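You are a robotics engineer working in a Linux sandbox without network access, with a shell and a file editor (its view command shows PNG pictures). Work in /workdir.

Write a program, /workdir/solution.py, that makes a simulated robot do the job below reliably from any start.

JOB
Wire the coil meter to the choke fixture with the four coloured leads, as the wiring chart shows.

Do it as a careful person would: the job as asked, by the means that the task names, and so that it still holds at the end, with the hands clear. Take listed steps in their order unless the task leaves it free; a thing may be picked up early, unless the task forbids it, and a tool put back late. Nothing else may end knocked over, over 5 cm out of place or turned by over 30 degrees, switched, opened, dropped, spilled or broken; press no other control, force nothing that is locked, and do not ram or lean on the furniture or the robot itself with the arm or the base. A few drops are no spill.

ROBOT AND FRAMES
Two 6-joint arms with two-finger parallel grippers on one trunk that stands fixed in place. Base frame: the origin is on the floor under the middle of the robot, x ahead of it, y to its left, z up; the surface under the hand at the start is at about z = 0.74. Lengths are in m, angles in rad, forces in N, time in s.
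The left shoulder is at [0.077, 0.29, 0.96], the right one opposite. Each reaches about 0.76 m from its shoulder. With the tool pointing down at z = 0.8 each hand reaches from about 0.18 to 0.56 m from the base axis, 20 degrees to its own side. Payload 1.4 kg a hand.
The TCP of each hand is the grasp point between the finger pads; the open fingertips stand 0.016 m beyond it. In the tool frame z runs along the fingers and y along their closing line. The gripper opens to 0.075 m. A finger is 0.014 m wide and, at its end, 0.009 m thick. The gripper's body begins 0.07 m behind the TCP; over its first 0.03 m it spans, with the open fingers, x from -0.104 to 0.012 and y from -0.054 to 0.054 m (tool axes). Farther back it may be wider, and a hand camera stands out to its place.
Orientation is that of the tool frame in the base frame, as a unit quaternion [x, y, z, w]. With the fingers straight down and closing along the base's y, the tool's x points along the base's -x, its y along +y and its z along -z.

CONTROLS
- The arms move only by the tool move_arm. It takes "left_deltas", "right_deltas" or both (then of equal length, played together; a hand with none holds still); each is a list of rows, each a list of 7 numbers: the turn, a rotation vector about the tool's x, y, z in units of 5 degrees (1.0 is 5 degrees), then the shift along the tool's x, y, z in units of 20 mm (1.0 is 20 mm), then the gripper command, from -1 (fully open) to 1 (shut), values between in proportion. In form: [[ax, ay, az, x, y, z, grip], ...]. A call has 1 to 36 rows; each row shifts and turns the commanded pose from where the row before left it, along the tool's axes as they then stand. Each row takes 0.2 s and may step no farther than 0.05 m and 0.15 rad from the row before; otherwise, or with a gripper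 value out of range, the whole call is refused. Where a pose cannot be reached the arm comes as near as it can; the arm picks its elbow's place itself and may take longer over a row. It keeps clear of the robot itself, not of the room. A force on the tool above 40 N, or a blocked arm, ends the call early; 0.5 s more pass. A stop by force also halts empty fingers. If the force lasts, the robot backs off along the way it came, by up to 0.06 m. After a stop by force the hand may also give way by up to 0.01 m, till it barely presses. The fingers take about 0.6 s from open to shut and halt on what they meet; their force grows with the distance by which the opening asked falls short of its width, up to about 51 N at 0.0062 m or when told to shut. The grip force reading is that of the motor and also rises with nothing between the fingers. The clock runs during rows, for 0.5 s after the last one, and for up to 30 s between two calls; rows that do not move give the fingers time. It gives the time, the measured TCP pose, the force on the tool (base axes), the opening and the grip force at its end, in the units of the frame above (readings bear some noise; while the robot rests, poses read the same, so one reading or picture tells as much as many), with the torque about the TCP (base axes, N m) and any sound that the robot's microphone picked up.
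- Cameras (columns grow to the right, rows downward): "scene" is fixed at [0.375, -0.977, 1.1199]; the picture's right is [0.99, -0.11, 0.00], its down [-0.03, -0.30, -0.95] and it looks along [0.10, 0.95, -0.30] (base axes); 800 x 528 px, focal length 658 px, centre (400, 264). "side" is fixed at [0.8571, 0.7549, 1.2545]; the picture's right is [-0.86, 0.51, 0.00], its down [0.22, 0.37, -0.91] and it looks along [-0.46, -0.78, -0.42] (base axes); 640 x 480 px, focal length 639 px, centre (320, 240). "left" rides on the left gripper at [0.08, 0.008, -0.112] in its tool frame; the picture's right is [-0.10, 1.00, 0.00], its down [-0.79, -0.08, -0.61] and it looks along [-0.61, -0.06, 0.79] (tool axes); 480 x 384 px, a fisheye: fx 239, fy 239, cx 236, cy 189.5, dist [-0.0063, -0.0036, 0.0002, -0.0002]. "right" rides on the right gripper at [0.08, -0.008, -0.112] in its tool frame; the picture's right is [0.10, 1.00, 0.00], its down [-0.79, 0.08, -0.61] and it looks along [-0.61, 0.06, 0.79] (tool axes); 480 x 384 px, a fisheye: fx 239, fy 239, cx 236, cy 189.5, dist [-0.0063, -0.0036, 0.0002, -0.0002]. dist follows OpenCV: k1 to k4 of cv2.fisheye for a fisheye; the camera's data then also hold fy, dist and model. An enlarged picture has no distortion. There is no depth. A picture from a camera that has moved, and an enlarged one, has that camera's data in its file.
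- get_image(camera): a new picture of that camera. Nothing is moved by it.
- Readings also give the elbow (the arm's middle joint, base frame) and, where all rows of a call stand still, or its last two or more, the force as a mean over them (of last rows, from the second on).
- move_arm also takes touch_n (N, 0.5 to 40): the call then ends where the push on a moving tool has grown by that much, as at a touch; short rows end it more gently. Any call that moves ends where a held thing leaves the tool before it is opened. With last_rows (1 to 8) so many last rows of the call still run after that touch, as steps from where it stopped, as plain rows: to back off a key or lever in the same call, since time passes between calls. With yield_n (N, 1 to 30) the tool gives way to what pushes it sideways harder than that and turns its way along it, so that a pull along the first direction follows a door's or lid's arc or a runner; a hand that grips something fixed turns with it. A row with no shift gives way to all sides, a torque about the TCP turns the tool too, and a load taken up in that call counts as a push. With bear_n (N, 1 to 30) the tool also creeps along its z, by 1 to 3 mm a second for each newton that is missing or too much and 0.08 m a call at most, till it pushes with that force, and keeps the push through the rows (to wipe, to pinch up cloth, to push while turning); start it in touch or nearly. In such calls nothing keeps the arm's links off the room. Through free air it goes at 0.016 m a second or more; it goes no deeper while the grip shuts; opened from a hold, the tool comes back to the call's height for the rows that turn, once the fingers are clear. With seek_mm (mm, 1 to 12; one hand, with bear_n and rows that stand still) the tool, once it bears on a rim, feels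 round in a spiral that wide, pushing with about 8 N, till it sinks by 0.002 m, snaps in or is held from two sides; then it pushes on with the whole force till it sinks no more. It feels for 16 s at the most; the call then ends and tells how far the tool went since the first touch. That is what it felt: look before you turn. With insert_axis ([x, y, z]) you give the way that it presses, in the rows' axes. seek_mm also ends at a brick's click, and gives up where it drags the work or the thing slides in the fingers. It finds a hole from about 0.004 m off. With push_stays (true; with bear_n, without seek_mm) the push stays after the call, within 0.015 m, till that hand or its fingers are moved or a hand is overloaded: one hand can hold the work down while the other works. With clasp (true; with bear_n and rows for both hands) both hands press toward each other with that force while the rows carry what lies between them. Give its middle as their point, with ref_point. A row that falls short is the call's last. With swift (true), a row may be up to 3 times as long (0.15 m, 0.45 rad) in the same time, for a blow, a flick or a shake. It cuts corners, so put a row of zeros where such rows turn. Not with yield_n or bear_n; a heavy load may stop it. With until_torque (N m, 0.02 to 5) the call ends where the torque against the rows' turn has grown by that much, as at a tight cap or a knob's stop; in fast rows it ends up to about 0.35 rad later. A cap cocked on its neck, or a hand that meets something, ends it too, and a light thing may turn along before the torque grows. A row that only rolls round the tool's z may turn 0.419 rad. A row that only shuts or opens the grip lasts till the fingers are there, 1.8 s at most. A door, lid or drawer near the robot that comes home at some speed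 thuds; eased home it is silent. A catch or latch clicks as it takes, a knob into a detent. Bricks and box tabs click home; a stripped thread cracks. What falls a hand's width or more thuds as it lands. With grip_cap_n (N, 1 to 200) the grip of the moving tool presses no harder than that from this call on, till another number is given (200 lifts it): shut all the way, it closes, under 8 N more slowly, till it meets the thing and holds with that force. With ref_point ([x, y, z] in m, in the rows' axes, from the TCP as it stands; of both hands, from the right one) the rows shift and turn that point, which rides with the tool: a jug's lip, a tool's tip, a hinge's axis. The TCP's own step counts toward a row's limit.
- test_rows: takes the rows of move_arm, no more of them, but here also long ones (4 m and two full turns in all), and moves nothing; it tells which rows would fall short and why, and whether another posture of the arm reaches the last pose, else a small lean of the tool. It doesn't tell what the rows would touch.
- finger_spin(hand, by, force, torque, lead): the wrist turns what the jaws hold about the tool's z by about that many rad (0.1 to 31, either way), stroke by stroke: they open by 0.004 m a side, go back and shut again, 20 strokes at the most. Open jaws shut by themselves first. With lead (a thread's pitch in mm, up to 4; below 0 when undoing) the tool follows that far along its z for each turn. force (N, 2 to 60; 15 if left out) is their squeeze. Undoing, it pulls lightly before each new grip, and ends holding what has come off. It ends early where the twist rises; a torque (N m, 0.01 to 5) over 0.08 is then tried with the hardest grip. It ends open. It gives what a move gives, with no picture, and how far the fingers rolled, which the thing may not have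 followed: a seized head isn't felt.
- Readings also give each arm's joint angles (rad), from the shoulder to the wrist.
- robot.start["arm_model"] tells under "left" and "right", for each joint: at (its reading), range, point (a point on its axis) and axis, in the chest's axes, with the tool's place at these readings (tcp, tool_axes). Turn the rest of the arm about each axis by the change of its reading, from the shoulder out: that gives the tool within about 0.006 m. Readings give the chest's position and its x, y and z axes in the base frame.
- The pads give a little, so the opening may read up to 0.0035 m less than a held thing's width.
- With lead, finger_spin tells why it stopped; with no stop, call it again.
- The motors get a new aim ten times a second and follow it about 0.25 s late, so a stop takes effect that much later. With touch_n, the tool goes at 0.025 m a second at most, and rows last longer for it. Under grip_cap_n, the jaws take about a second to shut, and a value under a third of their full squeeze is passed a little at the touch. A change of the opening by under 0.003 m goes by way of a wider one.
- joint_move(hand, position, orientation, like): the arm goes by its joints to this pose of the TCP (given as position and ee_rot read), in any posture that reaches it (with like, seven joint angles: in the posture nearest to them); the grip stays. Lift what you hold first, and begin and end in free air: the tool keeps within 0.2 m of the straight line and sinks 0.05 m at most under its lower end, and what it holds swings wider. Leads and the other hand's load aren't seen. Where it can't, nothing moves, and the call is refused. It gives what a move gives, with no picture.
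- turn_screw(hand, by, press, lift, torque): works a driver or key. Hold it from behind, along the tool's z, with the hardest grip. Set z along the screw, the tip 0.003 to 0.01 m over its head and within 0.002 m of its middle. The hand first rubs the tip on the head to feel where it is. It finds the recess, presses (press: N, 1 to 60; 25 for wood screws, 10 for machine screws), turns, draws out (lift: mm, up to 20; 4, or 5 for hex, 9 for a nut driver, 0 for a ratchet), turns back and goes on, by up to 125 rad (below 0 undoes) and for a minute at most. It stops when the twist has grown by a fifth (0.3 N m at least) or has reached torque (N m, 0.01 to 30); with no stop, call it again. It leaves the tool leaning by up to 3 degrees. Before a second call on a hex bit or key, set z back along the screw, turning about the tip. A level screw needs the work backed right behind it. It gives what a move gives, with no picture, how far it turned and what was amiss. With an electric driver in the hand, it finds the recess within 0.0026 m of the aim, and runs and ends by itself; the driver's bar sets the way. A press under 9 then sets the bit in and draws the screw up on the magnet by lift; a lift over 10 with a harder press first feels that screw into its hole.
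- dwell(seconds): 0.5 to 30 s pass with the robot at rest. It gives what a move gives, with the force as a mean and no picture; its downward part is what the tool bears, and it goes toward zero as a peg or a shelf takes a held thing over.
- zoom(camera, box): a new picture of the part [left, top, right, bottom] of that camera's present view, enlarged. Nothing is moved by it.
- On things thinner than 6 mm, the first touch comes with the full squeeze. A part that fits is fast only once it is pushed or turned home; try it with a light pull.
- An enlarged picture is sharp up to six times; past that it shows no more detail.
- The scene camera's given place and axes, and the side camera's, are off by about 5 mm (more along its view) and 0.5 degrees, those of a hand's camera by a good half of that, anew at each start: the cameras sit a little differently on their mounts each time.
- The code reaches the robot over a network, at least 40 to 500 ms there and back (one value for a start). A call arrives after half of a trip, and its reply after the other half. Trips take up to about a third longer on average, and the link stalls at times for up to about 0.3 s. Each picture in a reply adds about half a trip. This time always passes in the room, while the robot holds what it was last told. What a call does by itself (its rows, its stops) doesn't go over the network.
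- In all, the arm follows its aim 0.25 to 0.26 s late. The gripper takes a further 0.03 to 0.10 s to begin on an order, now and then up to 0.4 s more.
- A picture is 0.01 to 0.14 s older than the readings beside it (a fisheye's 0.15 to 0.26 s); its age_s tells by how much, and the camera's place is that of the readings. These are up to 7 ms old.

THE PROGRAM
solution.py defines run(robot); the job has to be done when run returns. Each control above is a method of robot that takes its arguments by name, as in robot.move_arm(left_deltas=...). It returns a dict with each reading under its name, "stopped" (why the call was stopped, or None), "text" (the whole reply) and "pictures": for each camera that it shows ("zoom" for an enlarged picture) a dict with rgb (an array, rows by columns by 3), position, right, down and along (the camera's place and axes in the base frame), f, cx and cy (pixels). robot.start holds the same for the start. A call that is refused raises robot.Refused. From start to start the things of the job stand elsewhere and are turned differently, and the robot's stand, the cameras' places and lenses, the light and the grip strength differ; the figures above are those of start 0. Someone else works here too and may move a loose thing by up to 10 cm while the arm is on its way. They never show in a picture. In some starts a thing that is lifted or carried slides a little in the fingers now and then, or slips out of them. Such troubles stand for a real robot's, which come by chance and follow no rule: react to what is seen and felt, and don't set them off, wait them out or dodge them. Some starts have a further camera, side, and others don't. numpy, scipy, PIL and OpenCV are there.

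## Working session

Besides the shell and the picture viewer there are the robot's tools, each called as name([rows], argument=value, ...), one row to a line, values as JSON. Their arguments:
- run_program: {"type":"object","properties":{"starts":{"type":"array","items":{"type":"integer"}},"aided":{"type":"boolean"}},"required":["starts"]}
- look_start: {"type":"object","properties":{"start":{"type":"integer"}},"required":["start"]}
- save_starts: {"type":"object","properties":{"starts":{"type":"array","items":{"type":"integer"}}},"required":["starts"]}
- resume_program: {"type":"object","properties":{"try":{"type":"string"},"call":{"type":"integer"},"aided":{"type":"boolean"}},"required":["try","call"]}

Start 0 reads:
clock: 0.0
left_position: [0.3095, 0.126, 0.9898]
left_ee_rot: [0.001, 1.0, -0.001, 0.001]
left_force: [0.3, -0.7, -0.5]
left_torque: [0.01, 0.01, 0.02]
left_grip_width: 0.075
left_gripper_force: 0.0
left_joint angles: [0.536, 0.265, 0.0, 1.485, 1.389, 1.571, 0.534]
left_elbow: [0.1348, 0.2553, 1.2117]
right_position: [0.2872, -0.1693, 1.025]
right_ee_rot: [-0.002, 1.0, 0.003, 0.001]
right_force: [0.1, -0.6, 0.4]
right_torque: [-0.02, 0.01, 0.01]
right_grip_width: 0.075
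right_gripper_force: 0.0
right_joint angles: [0.447, 0.12, 0.0, 1.518, 1.499, 1.566, 0.443]
right_elbow: [0.1062, -0.2775, 1.2248]
chest position: [0.0, -0.0001, 0.9599]
chest axes: [[1.0, 0.0004, 0.0], [-0.0004, 1.0, 0.0], [0.0, 0.0, 1.0]]
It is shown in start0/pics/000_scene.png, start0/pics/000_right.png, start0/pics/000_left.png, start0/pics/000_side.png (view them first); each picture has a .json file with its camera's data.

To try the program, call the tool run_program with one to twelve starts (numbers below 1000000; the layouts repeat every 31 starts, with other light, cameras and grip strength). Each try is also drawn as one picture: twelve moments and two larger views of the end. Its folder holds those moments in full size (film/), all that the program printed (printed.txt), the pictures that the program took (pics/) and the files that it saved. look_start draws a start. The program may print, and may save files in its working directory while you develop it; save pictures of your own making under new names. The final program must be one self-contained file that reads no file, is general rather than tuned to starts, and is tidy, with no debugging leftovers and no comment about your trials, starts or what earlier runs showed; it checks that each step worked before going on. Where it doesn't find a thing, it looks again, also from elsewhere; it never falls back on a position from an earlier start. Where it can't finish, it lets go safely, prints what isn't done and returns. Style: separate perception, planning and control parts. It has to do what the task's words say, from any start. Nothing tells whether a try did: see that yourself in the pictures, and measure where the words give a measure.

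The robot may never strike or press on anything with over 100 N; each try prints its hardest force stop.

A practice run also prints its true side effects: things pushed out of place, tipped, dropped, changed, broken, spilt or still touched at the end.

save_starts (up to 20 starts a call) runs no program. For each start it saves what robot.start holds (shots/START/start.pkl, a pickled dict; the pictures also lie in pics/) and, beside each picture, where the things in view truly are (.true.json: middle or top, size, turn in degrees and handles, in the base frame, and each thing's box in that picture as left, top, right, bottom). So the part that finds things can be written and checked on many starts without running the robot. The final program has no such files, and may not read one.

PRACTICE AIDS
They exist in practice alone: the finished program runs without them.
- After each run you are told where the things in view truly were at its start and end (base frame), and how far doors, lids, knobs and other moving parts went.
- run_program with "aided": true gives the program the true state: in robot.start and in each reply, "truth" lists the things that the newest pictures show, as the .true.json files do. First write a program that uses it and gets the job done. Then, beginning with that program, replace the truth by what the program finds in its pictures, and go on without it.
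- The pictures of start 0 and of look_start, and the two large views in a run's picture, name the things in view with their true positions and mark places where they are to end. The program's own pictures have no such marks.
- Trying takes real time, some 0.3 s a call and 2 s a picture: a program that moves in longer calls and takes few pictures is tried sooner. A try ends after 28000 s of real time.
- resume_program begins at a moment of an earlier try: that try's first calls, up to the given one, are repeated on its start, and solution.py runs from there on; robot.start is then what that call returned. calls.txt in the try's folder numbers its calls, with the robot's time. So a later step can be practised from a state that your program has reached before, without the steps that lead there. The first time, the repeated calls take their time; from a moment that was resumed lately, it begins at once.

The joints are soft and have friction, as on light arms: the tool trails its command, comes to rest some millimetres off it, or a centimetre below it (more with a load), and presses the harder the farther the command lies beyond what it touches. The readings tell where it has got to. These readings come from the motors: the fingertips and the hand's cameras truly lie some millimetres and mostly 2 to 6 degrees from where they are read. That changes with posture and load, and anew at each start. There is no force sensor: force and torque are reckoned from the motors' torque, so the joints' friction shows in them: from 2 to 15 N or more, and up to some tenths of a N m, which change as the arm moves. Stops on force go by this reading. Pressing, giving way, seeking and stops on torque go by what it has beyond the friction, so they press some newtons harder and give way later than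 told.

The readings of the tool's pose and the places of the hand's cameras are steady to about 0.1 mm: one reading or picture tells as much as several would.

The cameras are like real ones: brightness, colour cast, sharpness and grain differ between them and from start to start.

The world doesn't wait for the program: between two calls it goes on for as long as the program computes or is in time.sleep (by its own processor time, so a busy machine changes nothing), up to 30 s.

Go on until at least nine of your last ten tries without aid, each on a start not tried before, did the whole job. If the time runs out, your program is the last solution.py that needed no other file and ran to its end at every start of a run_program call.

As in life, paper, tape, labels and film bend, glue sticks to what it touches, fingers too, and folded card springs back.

```bash
cd /workdir; ls -laR . | head -50; nproc; free -g; python3 -c "import cv2,scipy,numpy;print(cv2.__version__,scipy.__version__,numpy.__version__)"; pip list 2>/dev/null
```

```text
.:
total 16
drwxr-xr-x  4 agent agent 4096 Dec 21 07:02 .
drwxr-xr-x 22 root  root  4096 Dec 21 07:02 ..
drwxr-xr-x  2 agent agent 4096 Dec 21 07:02 pics
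drwxr-xr-x  3 agent agent 4096 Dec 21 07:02 start0

./pics:
total 8
drwxr-xr-x 2 agent agent 4096 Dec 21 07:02 .
drwxr-xr-x 4 agent agent 4096 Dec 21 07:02 ..

./start0:
total 12
drwxr-xr-x 3 agent agent 4096 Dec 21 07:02 .
drwxr-xr-x 4 agent agent 4096 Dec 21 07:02 ..
drwxr-xr-x 2 agent agent 4096 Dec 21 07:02 pics

./start0/pics:
total 1496
drwxr-xr-x 2 agent agent   4096 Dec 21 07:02 .
drwxr-xr-x 3 agent agent   4096 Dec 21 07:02 ..
-rw-r--r-- 1 agent agent    277 Jan  1  1970 000_left.json
-rw-r--r-- 1 agent agent 245921 Jan  1  1970 000_left.png
-rw-r--r-- 1 agent agent    276 Jan  1  1970 000_right.json
-rw-r--r-- 1 agent agent 264248 Jan  1  1970 000_right.png
-rw-r--r-- 1 agent agent    196 Jan  1  1970 000_scene.json
-rw-r--r-- 1 agent agent 560820 Jan  1  1970 000_scene.png
-rw-r--r-- 1 agent agent    197 Jan  1  1970 000_side.json
-rw-r--r-- 1 agent agent 429989 Jan  1  1970 000_side.png
2
               total        used        free      shared  buff/cache   available
Mem:               3           0           3           0           0           3
Swap:              0           0           0
4.12.0 1.16.1 2.3.5
```

View /workdir/start0/pics/000_scene.png

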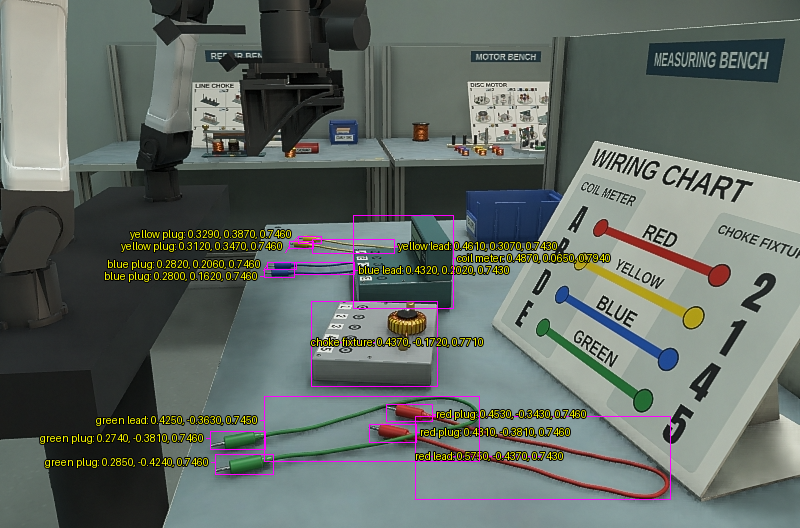

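View /workdir/start0/pics/000_right.png

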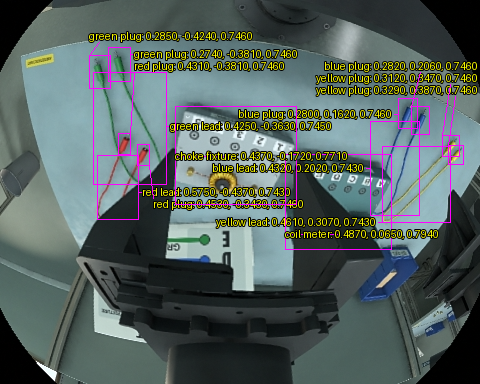

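View /workdir/start0/pics/000_left.png

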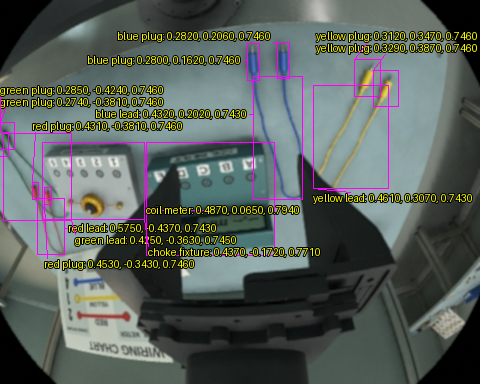

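View /workdir/start0/pics/000_side.png

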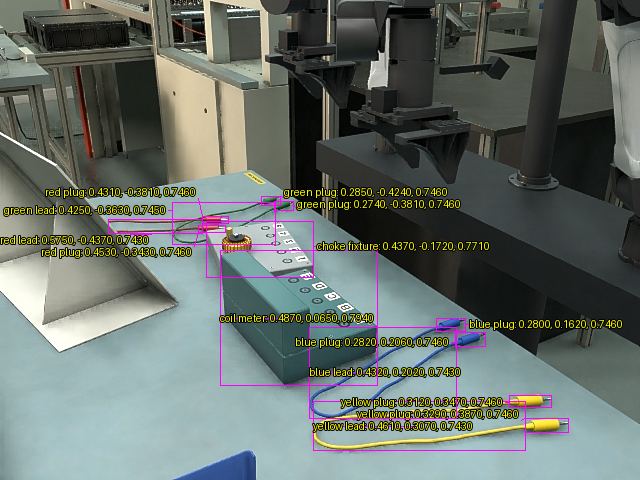

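save_starts(starts=[0,1,2,3,4,5,6,7,8,9,10,11,12,13,14,15,16,17,18,19])

```text
shots/0: start.pkl, pics/000_scene.true.json, pics/000_right.true.json, pics/000_left.true.json, pics/000_side.true.json
shots/1: start.pkl, pics/000_scene.true.json, pics/000_right.true.json, pics/000_left.true.json, pics/000_side.true.json
shots/2: start.pkl, pics/000_scene.true.json, pics/000_right.true.json, pics/000_left.true.json, pics/000_side.true.json
shots/3: start.pkl, pics/000_scene.true.json, pics/000_right.true.json, pics/000_left.true.json, pics/000_side.true.json
shots/4: start.pkl, pics/000_scene.true.json, pics/000_right.true.json, pics/000_left.true.json, pics/000_side.true.json
shots/5: start.pkl, pics/000_scene.true.json, pics/000_right.true.json, pics/000_left.true.json, pics/000_side.true.json
shots/6: start.pkl, pics/000_scene.true.json, pics/000_right.true.json, pics/000_left.true.json, pics/000_side.true.json
shots/7: start.pkl, pics/000_scene.true.json, pics/000_right.true.json, pics/000_left.true.json, pics/000_side.true.json
shots/8: start.pkl, pics/000_scene.true.json, pics/000_right.true.json, pics/000_left.true.json, pics/000_side.true.json
shots/9: start.pkl, pics/000_scene.true.json, pics/000_right.true.json, pics/000_left.true.json, pics/000_side.true.json
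shots/10: start.pkl, pics/000_scene.true.json, pics/000_right.true.json, pics/000_left.true.json, pics/000_side.true.json
shots/11: start.pkl, pics/000_scene.true.json, pics/000_right.true.json, pics/000_left.true.json, pics/000_side.true.json
shots/12: start.pkl, pics/000_scene.true.json, pics/000_right.true.json, pics/000_left.true.json, pics/000_side.true.json
shots/13: start.pkl, pics/000_scene.true.json, pics/000_right.true.json, pics/000_left.true.json, pics/000_side.true.json
shots/14: start.pkl, pics/000_scene.true.json, pics/000_right.true.json, pics/000_left.true.json, pics/000_side.true.json
shots/15: start.pkl, pics/000_scene.true.json, pics/000_right.true.json, pics/000_left.true.json, pics/000_side.true.json
shots/16: start.pkl, pics/000_scene.true.json, pics/000_right.true.json, pics/000_left.true.json, pics/000_side.true.json
shots/17: start.pkl, pics/000_scene.true.json, pics/000_right.true.json, pics/000_left.true.json, pics/000_side.true.json
shots/18: start.pkl, pics/000_scene.true.json, pics/000_right.true.json, pics/000_left.true.json, pics/000_side.true.json
shots/19: start.pkl, pics/000_scene.true.json, pics/000_right.true.json, pics/000_left.true.json, pics/000_side.true.json
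```

```bash
cd /workdir; cat start0/pics/*.json; ls -R shots | head -40; df -h /workdir
```

```text
{"position": [0.2302, 0.1347, 1.1004], "right": [0.0995, 0.995, -0.0006], "down": [0.7848, -0.0781, 0.6148], "along": [0.6117, -0.0616, -0.7887], "f": 239.0, "cx": 236.0, "cy": 189.5, "fy": 239.0, "dist": [-0.0063, -0.0036, 0.0002, -0.0002], "model": "fisheye", "age_s": 0.227}{"position": [0.2074, -0.1779, 1.1366], "right": [-0.1002, 0.995, 0.0068], "down": [0.7852, 0.0749, 0.6148], "along": [0.6111, 0.0669, -0.7887], "f": 239.0, "cx": 236.0, "cy": 189.5, "fy": 239.0, "dist": [-0.0063, -0.0036, 0.0002, -0.0002], "model": "fisheye", "age_s": 0.226}{"position": [0.375, -0.977, 1.1199], "right": [0.9942, -0.1077, 0.0], "down": [-0.032, -0.2959, -0.9547], "along": [0.1028, 0.9491, -0.2976], "f": 658.3, "cx": 400.0, "cy": 264.0, "age_s": 0.033}{"position": [0.8571, 0.7549, 1.2545], "right": [-0.8605, 0.5094, 0.0], "down": [0.2165, 0.3656, -0.9052], "along": [-0.4612, -0.779, -0.4249], "f": 639.0, "cx": 320.0, "cy": 240.0, "age_s": 0.034}shots:
0
1
10
11
12
13
14
15
16
17
18
19
2
3
4
5
6
7
8
9

shots/0:
pics
start.pkl

shots/0/pics:
000_left.json
000_left.png
000_left.true.json
000_right.json
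000_right.png
000_right.true.json
000_scene.json
000_scene.png
000_scene.true.json
000_side.json
000_side.png
000_side.true.json

Filesystem      Size  Used Avail Use% Mounted on
/dev/vda        252G  1.4G   80G   2% /
```

```bash
cd /workdir; cat shots/0/pics/000_scene.true.json; echo; python3 -c "
import pickle
d=pickle.load(open('shots/0/start.pkl','rb'))
for k,v in d.items():
    if k=='pictures':
        for c,p in v.items(): print(c,{a:(b if a!='rgb' else b.shape) for a,b in p.items()})
    else: print(k,':',v)
"
```

```text
{"time_s": 0.0, "things": [{"name": "red lead", "centre": [0.575, -0.437, 0.743], "corners": [[0.454, -0.394, 0.746], [0.659, -0.504, 0.742], [0.679, -0.473, 0.742], [0.476, -0.356, 0.746]], "top_z": 0.747, "box": [415, 416, 670, 499]}, {"name": "red plug", "centre": [0.453, -0.343, 0.746], "size": [0.013, 0.013, 0.052], "yaw": -119.0, "tilt": 90, "foot_top_z": [0.74, 0.753], "box": [386, 404, 432, 421]}, {"name": "red plug", "centre": [0.431, -0.381, 0.746], "size": [0.013, 0.013, 0.052], "yaw": -119.0, "tilt": 90, "foot_top_z": [0.74, 0.753], "box": [369, 424, 416, 442]}, {"name": "yellow lead", "centre": [0.461, 0.307, 0.743], "corners": [[0.336, 0.336, 0.746], [0.558, 0.248, 0.742], [0.571, 0.274, 0.742], [0.353, 0.377, 0.746]], "top_z": 0.747, "box": [312, 239, 394, 253]}, {"name": "yellow plug", "centre": [0.329, 0.387, 0.746], "size": [0.013, 0.013, 0.052], "yaw": -113.0, "tilt": 90, "foot_top_z": [0.74, 0.753], "box": [298, 236, 321, 243]}, {"name": "yellow plug", "centre": [0.312, 0.347, 0.746], "size": [0.013, 0.013, 0.052], "yaw": -113.0, "tilt": 90, "foot_top_z": [0.74, 0.753], "box": [289, 241, 313, 248]}, {"name": "blue lead", "centre": [0.432, 0.202, 0.743], "corners": [[0.308, 0.205, 0.746], [0.306, 0.161, 0.746], [0.545, 0.206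, 0.742], [0.539, 0.24, 0.742]], "top_z": 0.747, "box": [294, 262, 354, 274]}, {"name": "blue plug", "centre": [0.282, 0.206, 0.746], "size": [0.013, 0.013, 0.052], "yaw": -93.0, "tilt": 90, "foot_top_z": [0.74, 0.753], "box": [267, 262, 296, 269]}, {"name": "blue plug", "centre": [0.28, 0.162, 0.746], "size": [0.013, 0.013, 0.052], "yaw": -93.0, "tilt": 90, "foot_top_z": [0.74, 0.753], "box": [264, 269, 294, 277]}, {"name": "green lead", "centre": [0.425, -0.363, 0.745], "corners": [[0.299, -0.374, 0.746], [0.31, -0.417, 0.746], [0.526, -0.363, 0.746], [0.511, -0.312, 0.742]], "top_z": 0.751, "box": [264, 396, 479, 461]}, {"name": "green plug", "centre": [0.274, -0.381, 0.746], "size": [0.013, 0.013, 0.052], "yaw": -75.0, "tilt": 90, "foot_top_z": [0.74, 0.753], "box": [210, 431, 265, 449]}, {"name": "green plug", "centre": [0.285, -0.424, 0.746], "size": [0.013, 0.013, 0.052], "yaw": -75.0, "tilt": 90, "foot_top_z": [0.74, 0.753], "box": [215, 454, 273, 474]}, {"name": "coil meter", "centre": [0.487, 0.065, 0.794], "size": [0.196, 0.145, 0.108], "yaw": -90.0, "tilt": 0, "foot_top_z": [0.74, 0.848], "box": [353, 215, 453, 308]}, {"name": "choke fixture", "centre": [0.437, -0.172, 0.771], "size": [0.196, 0.145, 0.063], "yaw": -101.0, "tilt": 0, "foot_top_z": [0.74, 0.803], "box": [311, 301, 437, 386]}]}
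stopped : None
text : clock: 0.0
left_position: [0.3095, 0.126, 0.9898]
left_ee_rot: [0.001, 1.0, -0.001, 0.001]
left_force: [0.3, -0.7, -0.5]
left_torque: [0.01, 0.01, 0.02]
left_grip_width: 0.075
left_gripper_force: 0.0
left_joint angles: [0.536, 0.265, 0.0, 1.485, 1.389, 1.571, 0.534]
left_elbow: [0.1348, 0.2553, 1.2117]
right_position: [0.2872, -0.1693, 1.025]
right_ee_rot: [-0.002, 1.0, 0.003, 0.001]
right_force: [0.1, -0.6, 0.4]
right_torque: [-0.02, 0.01, 0.01]
right_grip_width: 0.075
right_gripper_force: 0.0
right_joint angles: [0.447, 0.12, 0.0, 1.518, 1.499, 1.566, 0.443]
right_elbow: [0.1062, -0.2775, 1.2248]
chest position: [0.0, -0.0001, 0.9599]
chest axes: [[1.0, 0.0004, 0.0], [-0.0004, 1.0, 0.0], [0.0, 0.0, 1.0]]
clock : 0.0
left_position : [0.3095, 0.126, 0.9898]
left_ee_rot : [0.001, 1.0, -0.001, 0.001]
left_force : [0.3, -0.7, -0.5]
left_torque : [0.01, 0.01, 0.02]
left_grip_width : 0.075
left_gripper_force : 0.0
left_joint angles : [0.536, 0.265, 0.0, 1.485, 1.389, 1.571, 0.534]
left_elbow : [0.1348, 0.2553, 1.2117]
right_position : [0.2872, -0.1693, 1.025]
right_ee_rot : [-0.002, 1.0, 0.003, 0.001]
right_force : [0.1, -0.6, 0.4]
right_torque : [-0.02, 0.01, 0.01]
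right_grip_width : 0.075
right_gripper_force : 0.0
right_joint angles : [0.447, 0.12, 0.0, 1.518, 1.499, 1.566, 0.443]
right_elbow : [0.1062, -0.2775, 1.2248]
chest position : [0.0, -0.0001, 0.9599]
chest axes : [[1.0, 0.0004, 0.0], [-0.0004, 1.0, 0.0], [0.0, 0.0, 1.0]]
scene {'position': array([ 0.375 , -0.977 ,  1.1199]), 'right': array([ 0.9942, -0.1077,  0.    ]), 'down': array([-0.032 , -0.2959, -0.9547]), 'along': array([ 0.1028,  0.9491, -0.2976]), 'f': 658.3, 'cx': 400.0, 'cy': 264.0, 'age_s': 0.033, 'rgb': (528, 800, 3)}
right {'position': array([ 0.2074, -0.1779,  1.1366]), 'right': array([-0.1002,  0.995 ,  0.0068]), 'down': array([0.7852, 0.0749, 0.6148]), 'along': array([ 0.6111,  0.0669, -0.7887]), 'f': 239.0, 'cx': 236.0, 'cy': 189.5, 'fy': 239.0, 'dist': array([-0.0063, -0.0036,  0.0002, -0.0002]), 'model': 'fisheye', 'age_s': 0.226, 'rgb': (384, 480, 3)}
left {'position': array([0.2302, 0.1347, 1.1004]), 'right': array([ 9.95e-02,  9.95e-01, -6.00e-04]), 'down': array([ 0.7848, -0.0781,  0.6148]), 'along': array([ 0.6117, -0.0616, -0.7887]), 'f': 239.0, 'cx': 236.0, 'cy': 189.5, 'fy': 239.0, 'dist': array([-0.0063, -0.0036,  0.0002, -0.0002]), 'model': 'fisheye', 'age_s': 0.227, 'rgb': (384, 480, 3)}
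side {'position': array([0.8571, 0.7549, 1.2545]), 'right': array([-0.8605,  0.5094,  0.    ]), 'down': array([ 0.2165,  0.3656, -0.9052]), 'along': array([-0.4612, -0.779 , -0.4249]), 'f': 639.0, 'cx': 320.0, 'cy': 240.0, 'age_s': 0.034, 'rgb': (480, 640, 3)}
arm_model : {'left': {'at': [0.53529, 0.26459, 0.0, 1.48615, 1.38841, 1.57062, 0.53355], 'range': [[-2.58309, 3.01942], [-1.53589, 2.05949], [0.0, 0.0], [0.03491, 3.05433], [-1.53589, 1.53589], [0.03491, 3.10669], [-2.05949, 2.05949]], 'point': [[0.06, 0.3, -0.0409], [0.0772, 0.2898, 0.0], [0.0772, 0.2898, 0.0], [0.1366, 0.2546, 0.2548], [0.3531, 0.1261, 0.27], [0.3873, 0.1059, 0.1961], [0.3534, 0.126, 0.1607]], 'axis': [[0.0, 0.0, -1.0], [0.5101, 0.8601, 0.0], [0.0, 0.0, 0.0], [0.5101, 0.8601, 0.0], [0.5101, 0.8601, 0.0], [0.8601, -0.5101, 0.0024], [-0.002, 0.0013, 1.0]], 'slides': [False, False, False, False, False, False, False], 'tcp': [0.3096, 0.1259, 0.0296], 'tool_axes': [[-1.0, 0.0017, -0.002], [0.0017, 1.0, -0.0013], [0.002, -0.0013, -1.0]]}, 'right': {'at': [0.44611, 0.1206, 0.0, 1.51791, 1.49924, 1.56521, 0.44331], 'range': [[-2.58309, 3.01942], [-1.53589, 2.05949], [0.0, 0.0], [0.03491, 3.05433], [-1.53589, 1.53589], [0.03491, 3.10669], [-2.05949, 2.05949]], 'point': [[0.06, -0.3, -0.0409], [0.078, -0.2913, 0.0], [0.078, -0.2913, 0.0], [0.1067, -0.2777, 0.2621], [0.3308, -0.1704, 0.3054], [0.3668, -0.1533, 0.2315], [0.3312, -0.1701, 0.1961]], 'axis': [[0.0, 0.0, 1.0], [-0.4315, 0.9021, 0.0], [0.0, 0.0, 0.0], [-0.4315, 0.9021, 0.0], [-0.4315, 0.9021, 0.0], [-0.9021, -0.4315, -0.004], [0.0012, 0.0067, -1.0]], 'slides': [False, False, False, False, False, False, False], 'tcp': [0.2873, -0.1693, 0.065], 'tool_axes': [[-1.0, -0.0029, -0.0012], [-0.0029, 1.0, 0.0067], [0.0012, 0.0067, -1.0]]}}
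```

save_starts(starts=[20,21,22,23,24,25,26,27,28,29,30])

```text
shots/20: start.pkl, pics/000_scene.true.json, pics/000_right.true.json, pics/000_left.true.json, pics/000_side.true.json
shots/21: start.pkl, pics/000_scene.true.json, pics/000_right.true.json, pics/000_left.true.json, pics/000_side.true.json
shots/22: start.pkl, pics/000_scene.true.json, pics/000_right.true.json, pics/000_left.true.json, pics/000_side.true.json
shots/23: start.pkl, pics/000_scene.true.json, pics/000_right.true.json, pics/000_left.true.json, pics/000_side.true.json
shots/24: start.pkl, pics/000_scene.true.json, pics/000_right.true.json, pics/000_left.true.json, pics/000_side.true.json
shots/25: start.pkl, pics/000_scene.true.json, pics/000_right.true.json, pics/000_left.true.json, pics/000_side.true.json
shots/26: start.pkl, pics/000_scene.true.json, pics/000_right.true.json, pics/000_left.true.json, pics/000_side.true.json
shots/27: start.pkl, pics/000_scene.true.json, pics/000_right.true.json, pics/000_left.true.json, pics/000_side.true.json
shots/28: start.pkl, pics/000_scene.true.json, pics/000_right.true.json, pics/000_left.true.json, pics/000_side.true.json
shots/29: start.pkl, pics/000_scene.true.json, pics/000_right.true.json, pics/000_left.true.json, pics/000_side.true.json
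shots/30: start.pkl, pics/000_scene.true.json, pics/000_right.true.json, pics/000_left.true.json, pics/000_side.true.json
```

```bash
cd /workdir; mkdir -p tmp; cat > tmp/mont.py <<'E'
import cv2, numpy as np, sys
def mont(files, out, cols, w=None, labels=None):
    ims=[cv2.imread(f) if isinstance(f,str) else f for f in files]
    if w is None: w=ims[0].shape[1]
    h=max(int(i.shape[0]*w/i.shape[1]) for i in ims)
    rows=(len(ims)+cols-1)//cols
    M=np.zeros((rows*h,cols*w,3),np.uint8)
    for k,i in enumerate(ims):
        r=cv2.resize(i,(w,int(i.shape[0]*w/i.shape[1])),interpolation=cv2.INTER_AREA if w<i.shape[1] else cv2.INTER_CUBIC)
        if labels is not None: cv2.putText(r,str(labels[k]),(4,16),0,0.55,(0,255,255),2)
        M[k//cols*h:k//cols*h+r.shape[0],k%cols*w:k%cols*w+w]=r
    cv2.imwrite(out,M)
E
python3 -c "
import sys; sys.path.insert(0,'tmp')
from mont import *
mont([f'shots/{i}/pics/000_scene.png' for i in range(12)],'tmp/a.png',3,660,range(12))
mont([f'shots/{i}/pics/000_left.png' for i in range(12)],'tmp/b.png',4,480,range(12))
"
python3 - <<'E'
import json,pickle
for i in range(31):
    T={}
    for c in ['scene','left','right','side']:
        for t in json.load(open(f'/workdir/shots/{i}/pics/000_{c}.true.json'))['things']:
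            T[(t['name'],tuple(t['centre']))]=t
    d=pickle.load(open(f'/workdir/shots/{i}/start.pkl','rb'))
    s=f"{i} "
    for n in ['coil meter','choke fixture']:
        for (nm,c),t in T.items():
            if nm==n: s+=f"{n[:3]} {c[0]:.3f},{c[1]:.3f} y{t['yaw']:.0f} {t['size']} z{t['foot_top_z'][0]} | "
    for col in ['red','yellow','blue','green']:
        s+=col[0]+':'
        for (nm,c),t in T.items():
            if nm==col+' plug': s+=f"({c[0]:.2f},{c[1]:.2f},{t['yaw']:.0f})"
    print(s, list(d['pictures']))
E
```

```text
0 coi 0.487,0.065 y-90 [0.196, 0.145, 0.108] z0.74 | cho 0.437,-0.172 y-101 [0.196, 0.145, 0.063] z0.74 | r:(0.45,-0.34,-119)(0.43,-0.38,-119)y:(0.33,0.39,-113)(0.31,0.35,-113)b:(0.28,0.21,-93)(0.28,0.16,-93)g:(0.27,-0.38,-75)(0.28,-0.42,-75) ['scene', 'right', 'left', 'side']
1 coi 0.487,0.065 y-90 [0.196, 0.145, 0.108] z0.74 | cho 0.429,-0.162 y-96 [0.196, 0.145, 0.063] z0.74 | r:(0.39,-0.31,-77)(0.40,-0.35,-77)y:(0.42,0.41,-101)(0.42,0.37,-101)b:(0.43,0.26,-120)(0.41,0.22,-120)g:(0.30,-0.44,-92)(0.30,-0.48,-92) ['scene', 'right', 'left', 'side']
2 coi 0.438,0.165 y-90 [0.196, 0.145, 0.108] z0.74 | cho 0.395,-0.070 y-91 [0.196, 0.145, 0.063] z0.74 | r:(0.26,-0.14,-95)(0.26,-0.18,-95)y:(0.31,0.49,-75)(0.32,0.45,-75)b:(0.26,0.37,-88)(0.26,0.32,-88)g:(0.34,-0.37,-103)(0.34,-0.42,-103) ['scene', 'right', 'left', 'side']
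3 coi 0.537,0.115 y-90 [0.196, 0.145, 0.108] z0.74 | cho 0.513,-0.108 y-85 [0.196, 0.145, 0.063] z0.74 | r:(0.36,-0.27,-108)(0.35,-0.31,-107)y:(0.36,0.47,-79)(0.37,0.43,-79)b:(0.43,0.30,-127)(0.41,0.27,-127)g:(0.34,-0.39,-88)(0.34,-0.41,-85) ['scene', 'right', 'left', 'side']
4 coi 0.537,0.065 y-90 [0.196, 0.145, 0.108] z0.74 | cho 0.512,-0.173 y-115 [0.196, 0.145, 0.063] z0.74 | r:(0.33,-0.33,-67)(0.35,-0.37,-67)y:(0.35,0.38,-104)(0.34,0.34,-104)b:(0.38,0.18,-84)(0.38,0.14,-84)g:(0.41,-0.48,-70)(0.43,-0.52,-70) ['scene', 'right', 'left', 'side']
5 coi 0.537,0.115 y-90 [0.196, 0.145, 0.108] z0.74 | cho 0.492,-0.121 y-104 [0.196, 0.145, 0.063] z0.74 | r:(0.33,-0.23,-90)(0.33,-0.28,-90)y:(0.35,0.46,-95)(0.34,0.41,-95)b:(0.34,0.23,-85)(0.34,0.19,-85)g:(0.34,-0.33,-98)(0.34,-0.37,-98) ['scene', 'right', 'left', 'side']
6 coi 0.537,0.115 y-90 [0.196, 0.145, 0.108] z0.74 | cho 0.578,-0.120 y-93 [0.196, 0.145, 0.063] z0.74 | r:(0.41,-0.22,-59)(0.43,-0.26,-59)y:(0.49,0.40,-114)(0.47,0.36,-119)b:(0.34,0.30,-89)(0.35,0.25,-85)g:(0.39,-0.37,-108)(0.37,-0.41,-108) ['scene', 'right', 'left', 'side']
7 coi 0.537,0.115 y-90 [0.196, 0.145, 0.108] z0.74 | cho 0.474,-0.122 y-121 [0.196, 0.145, 0.063] z0.74 | r:(0.41,-0.29,-74)(0.43,-0.33,-74)y:(0.41,0.46,-119)(0.39,0.42,-119)b:(0.41,0.22,-97)(0.40,0.17,-97)g:(0.35,-0.41,-68)(0.37,-0.45,-68) ['scene', 'right', 'left', 'side']
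8 coi 0.537,0.065 y-90 [0.196, 0.145, 0.108] z0.74 | cho 0.533,-0.175 y-99 [0.196, 0.145, 0.063] z0.74 | r:(0.38,-0.32,-105)(0.36,-0.36,-104)y:(0.44,0.38,-57)(0.46,0.34,-57)b:(0.37,0.30,-97)(0.36,0.26,-97)g:(0.47,-0.47,-73)(0.48,-0.52,-69) ['scene', 'right', 'left', 'side']
9 coi 0.488,0.015 y-90 [0.196, 0.145, 0.108] z0.74 | cho 0.442,-0.217 y-107 [0.196, 0.145, 0.063] z0.74 | r:(0.30,-0.34,-62)(0.32,-0.37,-61)y:(0.38,0.32,-120)(0.36,0.28,-123)b:(0.31,0.22,-90)(0.30,0.18,-91)g:(0.39,-0.46,-95)(0.38,-0.50,-95) ['scene', 'right', 'left', 'side']
10 coi 0.437,0.065 y-90 [0.196, 0.145, 0.108] z0.74 | cho 0.488,-0.158 y-95 [0.196, 0.145, 0.063] z0.74 | r:(0.25,-0.28,-123)(0.22,-0.32,-123)y:(0.30,0.44,-87)(0.30,0.40,-87)b:(0.25,0.23,-98)(0.25,0.19,-98)g:(0.34,-0.43,-120)(0.32,-0.47,-120) ['scene', 'right', 'left', 'side']
11 coi 0.437,0.215 y-90 [0.196, 0.145, 0.108] z0.74 | cho 0.491,-0.010 y-85 [0.196, 0.145, 0.063] z0.74 | r:(0.35,-0.05,-110)(0.34,-0.09,-110)y:(0.34,0.56,-99)(0.35,0.53,-102)b:(0.26,0.41,-50)(0.30,0.39,-57)g:(0.22,-0.21,-81)(0.23,-0.25,-81) ['scene', 'right', 'left', 'side']
12 coi 0.487,0.065 y-90 [0.196, 0.145, 0.108] z0.74 | cho 0.484,-0.166 y-103 [0.196, 0.145, 0.063] z0.74 | r:(0.36,-0.33,-122)(0.34,-0.37,-122)y:(0.43,0.34,-57)(0.45,0.31,-57)b:(0.30,0.17,-70)(0.31,0.13,-70)g:(0.37,-0.48,-125)(0.35,-0.51,-125) ['scene', 'right', 'left', 'side']
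13 coi 0.488,0.015 y-90 [0.196, 0.145, 0.108] z0.74 | cho 0.430,-0.216 y-90 [0.196, 0.145, 0.063] z0.74 | r:(0.43,-0.40,-109)(0.42,-0.44,-106)y:(0.44,0.39,-109)(0.43,0.35,-109)b:(0.30,0.08,-66)(0.32,0.04,-66)g:(0.42,-0.49,-97)(0.41,-0.54,-96) ['scene', 'right', 'left', 'side']
14 coi 0.488,0.115 y-90 [0.196, 0.145, 0.108] z0.74 | cho 0.535,-0.106 y-91 [0.196, 0.145, 0.063] z0.74 | r:(0.28,-0.22,-72)(0.30,-0.26,-72)y:(0.42,0.51,-72)(0.43,0.47,-72)b:(0.37,0.27,-123)(0.35,0.23,-123)g:(0.31,-0.34,-62)(0.33,-0.38,-62) ['scene', 'right', 'left', 'side']
15 coi 0.487,0.115 y-90 [0.196, 0.145, 0.108] z0.741 | cho 0.498,-0.127 y-100 [0.196, 0.145, 0.063] z0.74 | r:(0.34,-0.18,-120)(0.31,-0.22,-120)y:(0.32,0.46,-108)(0.31,0.42,-108)b:(0.30,0.22,-112)(0.28,0.17,-112)g:(0.29,-0.30,-87)(0.30,-0.34,-82) ['scene', 'right', 'left', 'side']
16 coi 0.487,0.165 y-90 [0.196, 0.145, 0.108] z0.74 | cho 0.492,-0.048 y-90 [0.196, 0.145, 0.063] z0.74 | r:(0.30,-0.17,-120)(0.28,-0.21,-120)y:(0.36,0.52,-58)(0.38,0.49,-58)b:(0.34,0.29,-102)(0.34,0.25,-101)g:(0.39,-0.36,-118)(0.36,-0.40,-118) ['scene', 'right', 'left', 'side']
17 coi 0.537,0.015 y-90 [0.196, 0.145, 0.108] z0.74 | cho 0.514,-0.211 y-89 [0.196, 0.145, 0.063] z0.74 | r:(0.47,-0.41,-84)(0.47,-0.45,-84)y:(0.48,0.39,-67)(0.49,0.34,-67)b:(0.39,0.11,-97)(0.39,0.06,-97)g:(0.37,-0.44,-118)(0.35,-0.48,-118) ['scene', 'right', 'left', 'side']
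18 coi 0.487,0.065 y-90 [0.196, 0.145, 0.108] z0.74 | cho 0.471,-0.163 y-103 [0.196, 0.145, 0.063] z0.74 | r:(0.28,-0.33,-89)(0.28,-0.38,-89)y:(0.31,0.38,-70)(0.32,0.34,-70)b:(0.43,0.28,-120)(0.41,0.24,-120)g:(0.30,-0.43,-121)(0.27,-0.46,-121) ['scene', 'right', 'left', 'side']
19 coi 0.587,0.215 y-90 [0.196, 0.145, 0.108] z0.74 | cho 0.539,-0.026 y-103 [0.196, 0.145, 0.063] z0.74 | r:(0.39,-0.13,-100)(0.39,-0.17,-100)y:(0.40,0.52,-82)(0.40,0.48,-82)b:(0.47,0.34,-116)(0.45,0.30,-116)g:(0.52,-0.34,-53)(0.55,-0.37,-53) ['scene', 'right', 'left', 'side']
20 coi 0.488,0.065 y-90 [0.196, 0.145, 0.108] z0.74 | cho 0.415,-0.165 y-94 [0.196, 0.145, 0.063] z0.74 | r:(0.28,-0.34,-52)(0.31,-0.37,-52)y:(0.39,0.39,-84)(0.39,0.35,-84)b:(0.33,0.23,-103)(0.32,0.18,-103)g:(0.32,-0.44,-88)(0.33,-0.48,-88) ['scene', 'right', 'left', 'side']
21 coi 0.438,0.165 y-90 [0.196, 0.145, 0.108] z0.74 | cho 0.434,-0.077 y-96 [0.196, 0.145, 0.063] z0.74 | r:(0.30,-0.19,-96)(0.30,-0.23,-96)y:(0.38,0.46,-72)(0.39,0.42,-72)b:(0.29,0.33,-88)(0.29,0.28,-88)g:(0.33,-0.37,-91)(0.32,-0.41,-91) ['scene', 'right', 'left', 'side']
22 coi 0.437,0.215 y-90 [0.196, 0.145, 0.108] z0.74 | cho 0.401,-0.001 y-92 [0.196, 0.145, 0.063] z0.74 | r:(0.36,-0.18,-57)(0.38,-0.21,-57)y:(0.30,0.57,-104)(0.29,0.53,-104)b:(0.32,0.44,-119)(0.30,0.40,-119)g:(0.36,-0.29,-115)(0.35,-0.33,-115) ['scene', 'right', 'left', 'side']
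23 coi 0.538,0.215 y-90 [0.196, 0.145, 0.108] z0.74 | cho 0.532,-0.011 y-83 [0.196, 0.145, 0.063] z0.74 | r:(0.37,-0.10,-112)(0.35,-0.14,-112)y:(0.43,0.50,-107)(0.42,0.46,-107)b:(0.34,0.30,-90)(0.34,0.26,-90)g:(0.41,-0.32,-69)(0.43,-0.36,-69) ['scene', 'right', 'left', 'side']
24 coi 0.538,0.215 y-90 [0.196, 0.145, 0.108] z0.74 | cho 0.544,-0.023 y-100 [0.196, 0.145, 0.063] z0.74 | r:(0.33,-0.05,-84)(0.33,-0.09,-84)y:(0.49,0.53,-129)(0.46,0.50,-129)b:(0.35,0.35,-104)(0.34,0.31,-104)g:(0.33,-0.18,-56)(0.35,-0.22,-56) ['scene', 'right', 'left', 'side']
25 coi 0.538,0.115 y-90 [0.196, 0.145, 0.108] z0.74 | cho 0.510,-0.130 y-110 [0.196, 0.145, 0.063] z0.74 | r:(0.33,-0.24,-102)(0.33,-0.28,-99)y:(0.33,0.42,-87)(0.34,0.38,-87)b:(0.35,0.27,-87)(0.35,0.23,-87)g:(0.38,-0.39,-60)(0.41,-0.41,-64) ['scene', 'right', 'left', 'side']
26 coi 0.537,0.065 y-90 [0.196, 0.145, 0.108] z0.74 | cho 0.550,-0.178 y-99 [0.196, 0.145, 0.063] z0.74 | r:(0.42,-0.33,-117)(0.41,-0.38,-118)y:(0.38,0.36,-105)(0.37,0.32,-105)b:(0.48,0.25,-97)(0.47,0.21,-97)g:(0.47,-0.45,-99)(0.42,-0.48,-104) ['scene', 'right', 'left', 'side']
27 coi 0.487,0.165 y-90 [0.196, 0.145, 0.108] z0.74 | cho 0.477,-0.070 y-85 [0.196, 0.145, 0.063] z0.74 | r:(0.35,-0.17,-120)(0.33,-0.21,-120)y:(0.31,0.49,-115)(0.29,0.45,-115)b:(0.41,0.38,-78)(0.42,0.34,-78)g:(0.34,-0.36,-98)(0.33,-0.40,-98) ['scene', 'right', 'left', 'side']
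28 coi 0.488,0.215 y-90 [0.196, 0.145, 0.108] z0.74 | cho 0.504,-0.024 y-96 [0.196, 0.145, 0.063] z0.74 | r:(0.36,-0.13,-120)(0.35,-0.17,-122)y:(0.42,0.54,-72)(0.43,0.50,-71)b:(0.34,0.36,-105)(0.33,0.32,-105)g:(0.30,-0.23,-107)(0.29,-0.27,-104) ['scene', 'right', 'left', 'side']
29 coi 0.537,0.115 y-90 [0.196, 0.145, 0.108] z0.74 | cho 0.532,-0.111 y-88 [0.196, 0.145, 0.063] z0.74 | r:(0.35,-0.13,-91)(0.35,-0.17,-91)y:(0.41,0.39,-122)(0.39,0.36,-122)b:(0.48,0.31,-65)(0.50,0.27,-65)g:(0.41,-0.41,-113)(0.40,-0.45,-113) ['scene', 'right', 'left', 'side']
30 coi 0.488,0.115 y-90 [0.196, 0.145, 0.108] z0.74 | cho 0.477,-0.124 y-103 [0.196, 0.145, 0.063] z0.74 | r:(0.40,-0.29,-77)(0.41,-0.34,-85)y:(0.39,0.43,-103)(0.38,0.39,-103)b:(0.33,0.28,-127)(0.30,0.24,-127)g:(0.29,-0.36,-73)(0.30,-0.40,-73) ['scene', 'right', 'left', 'side']
```

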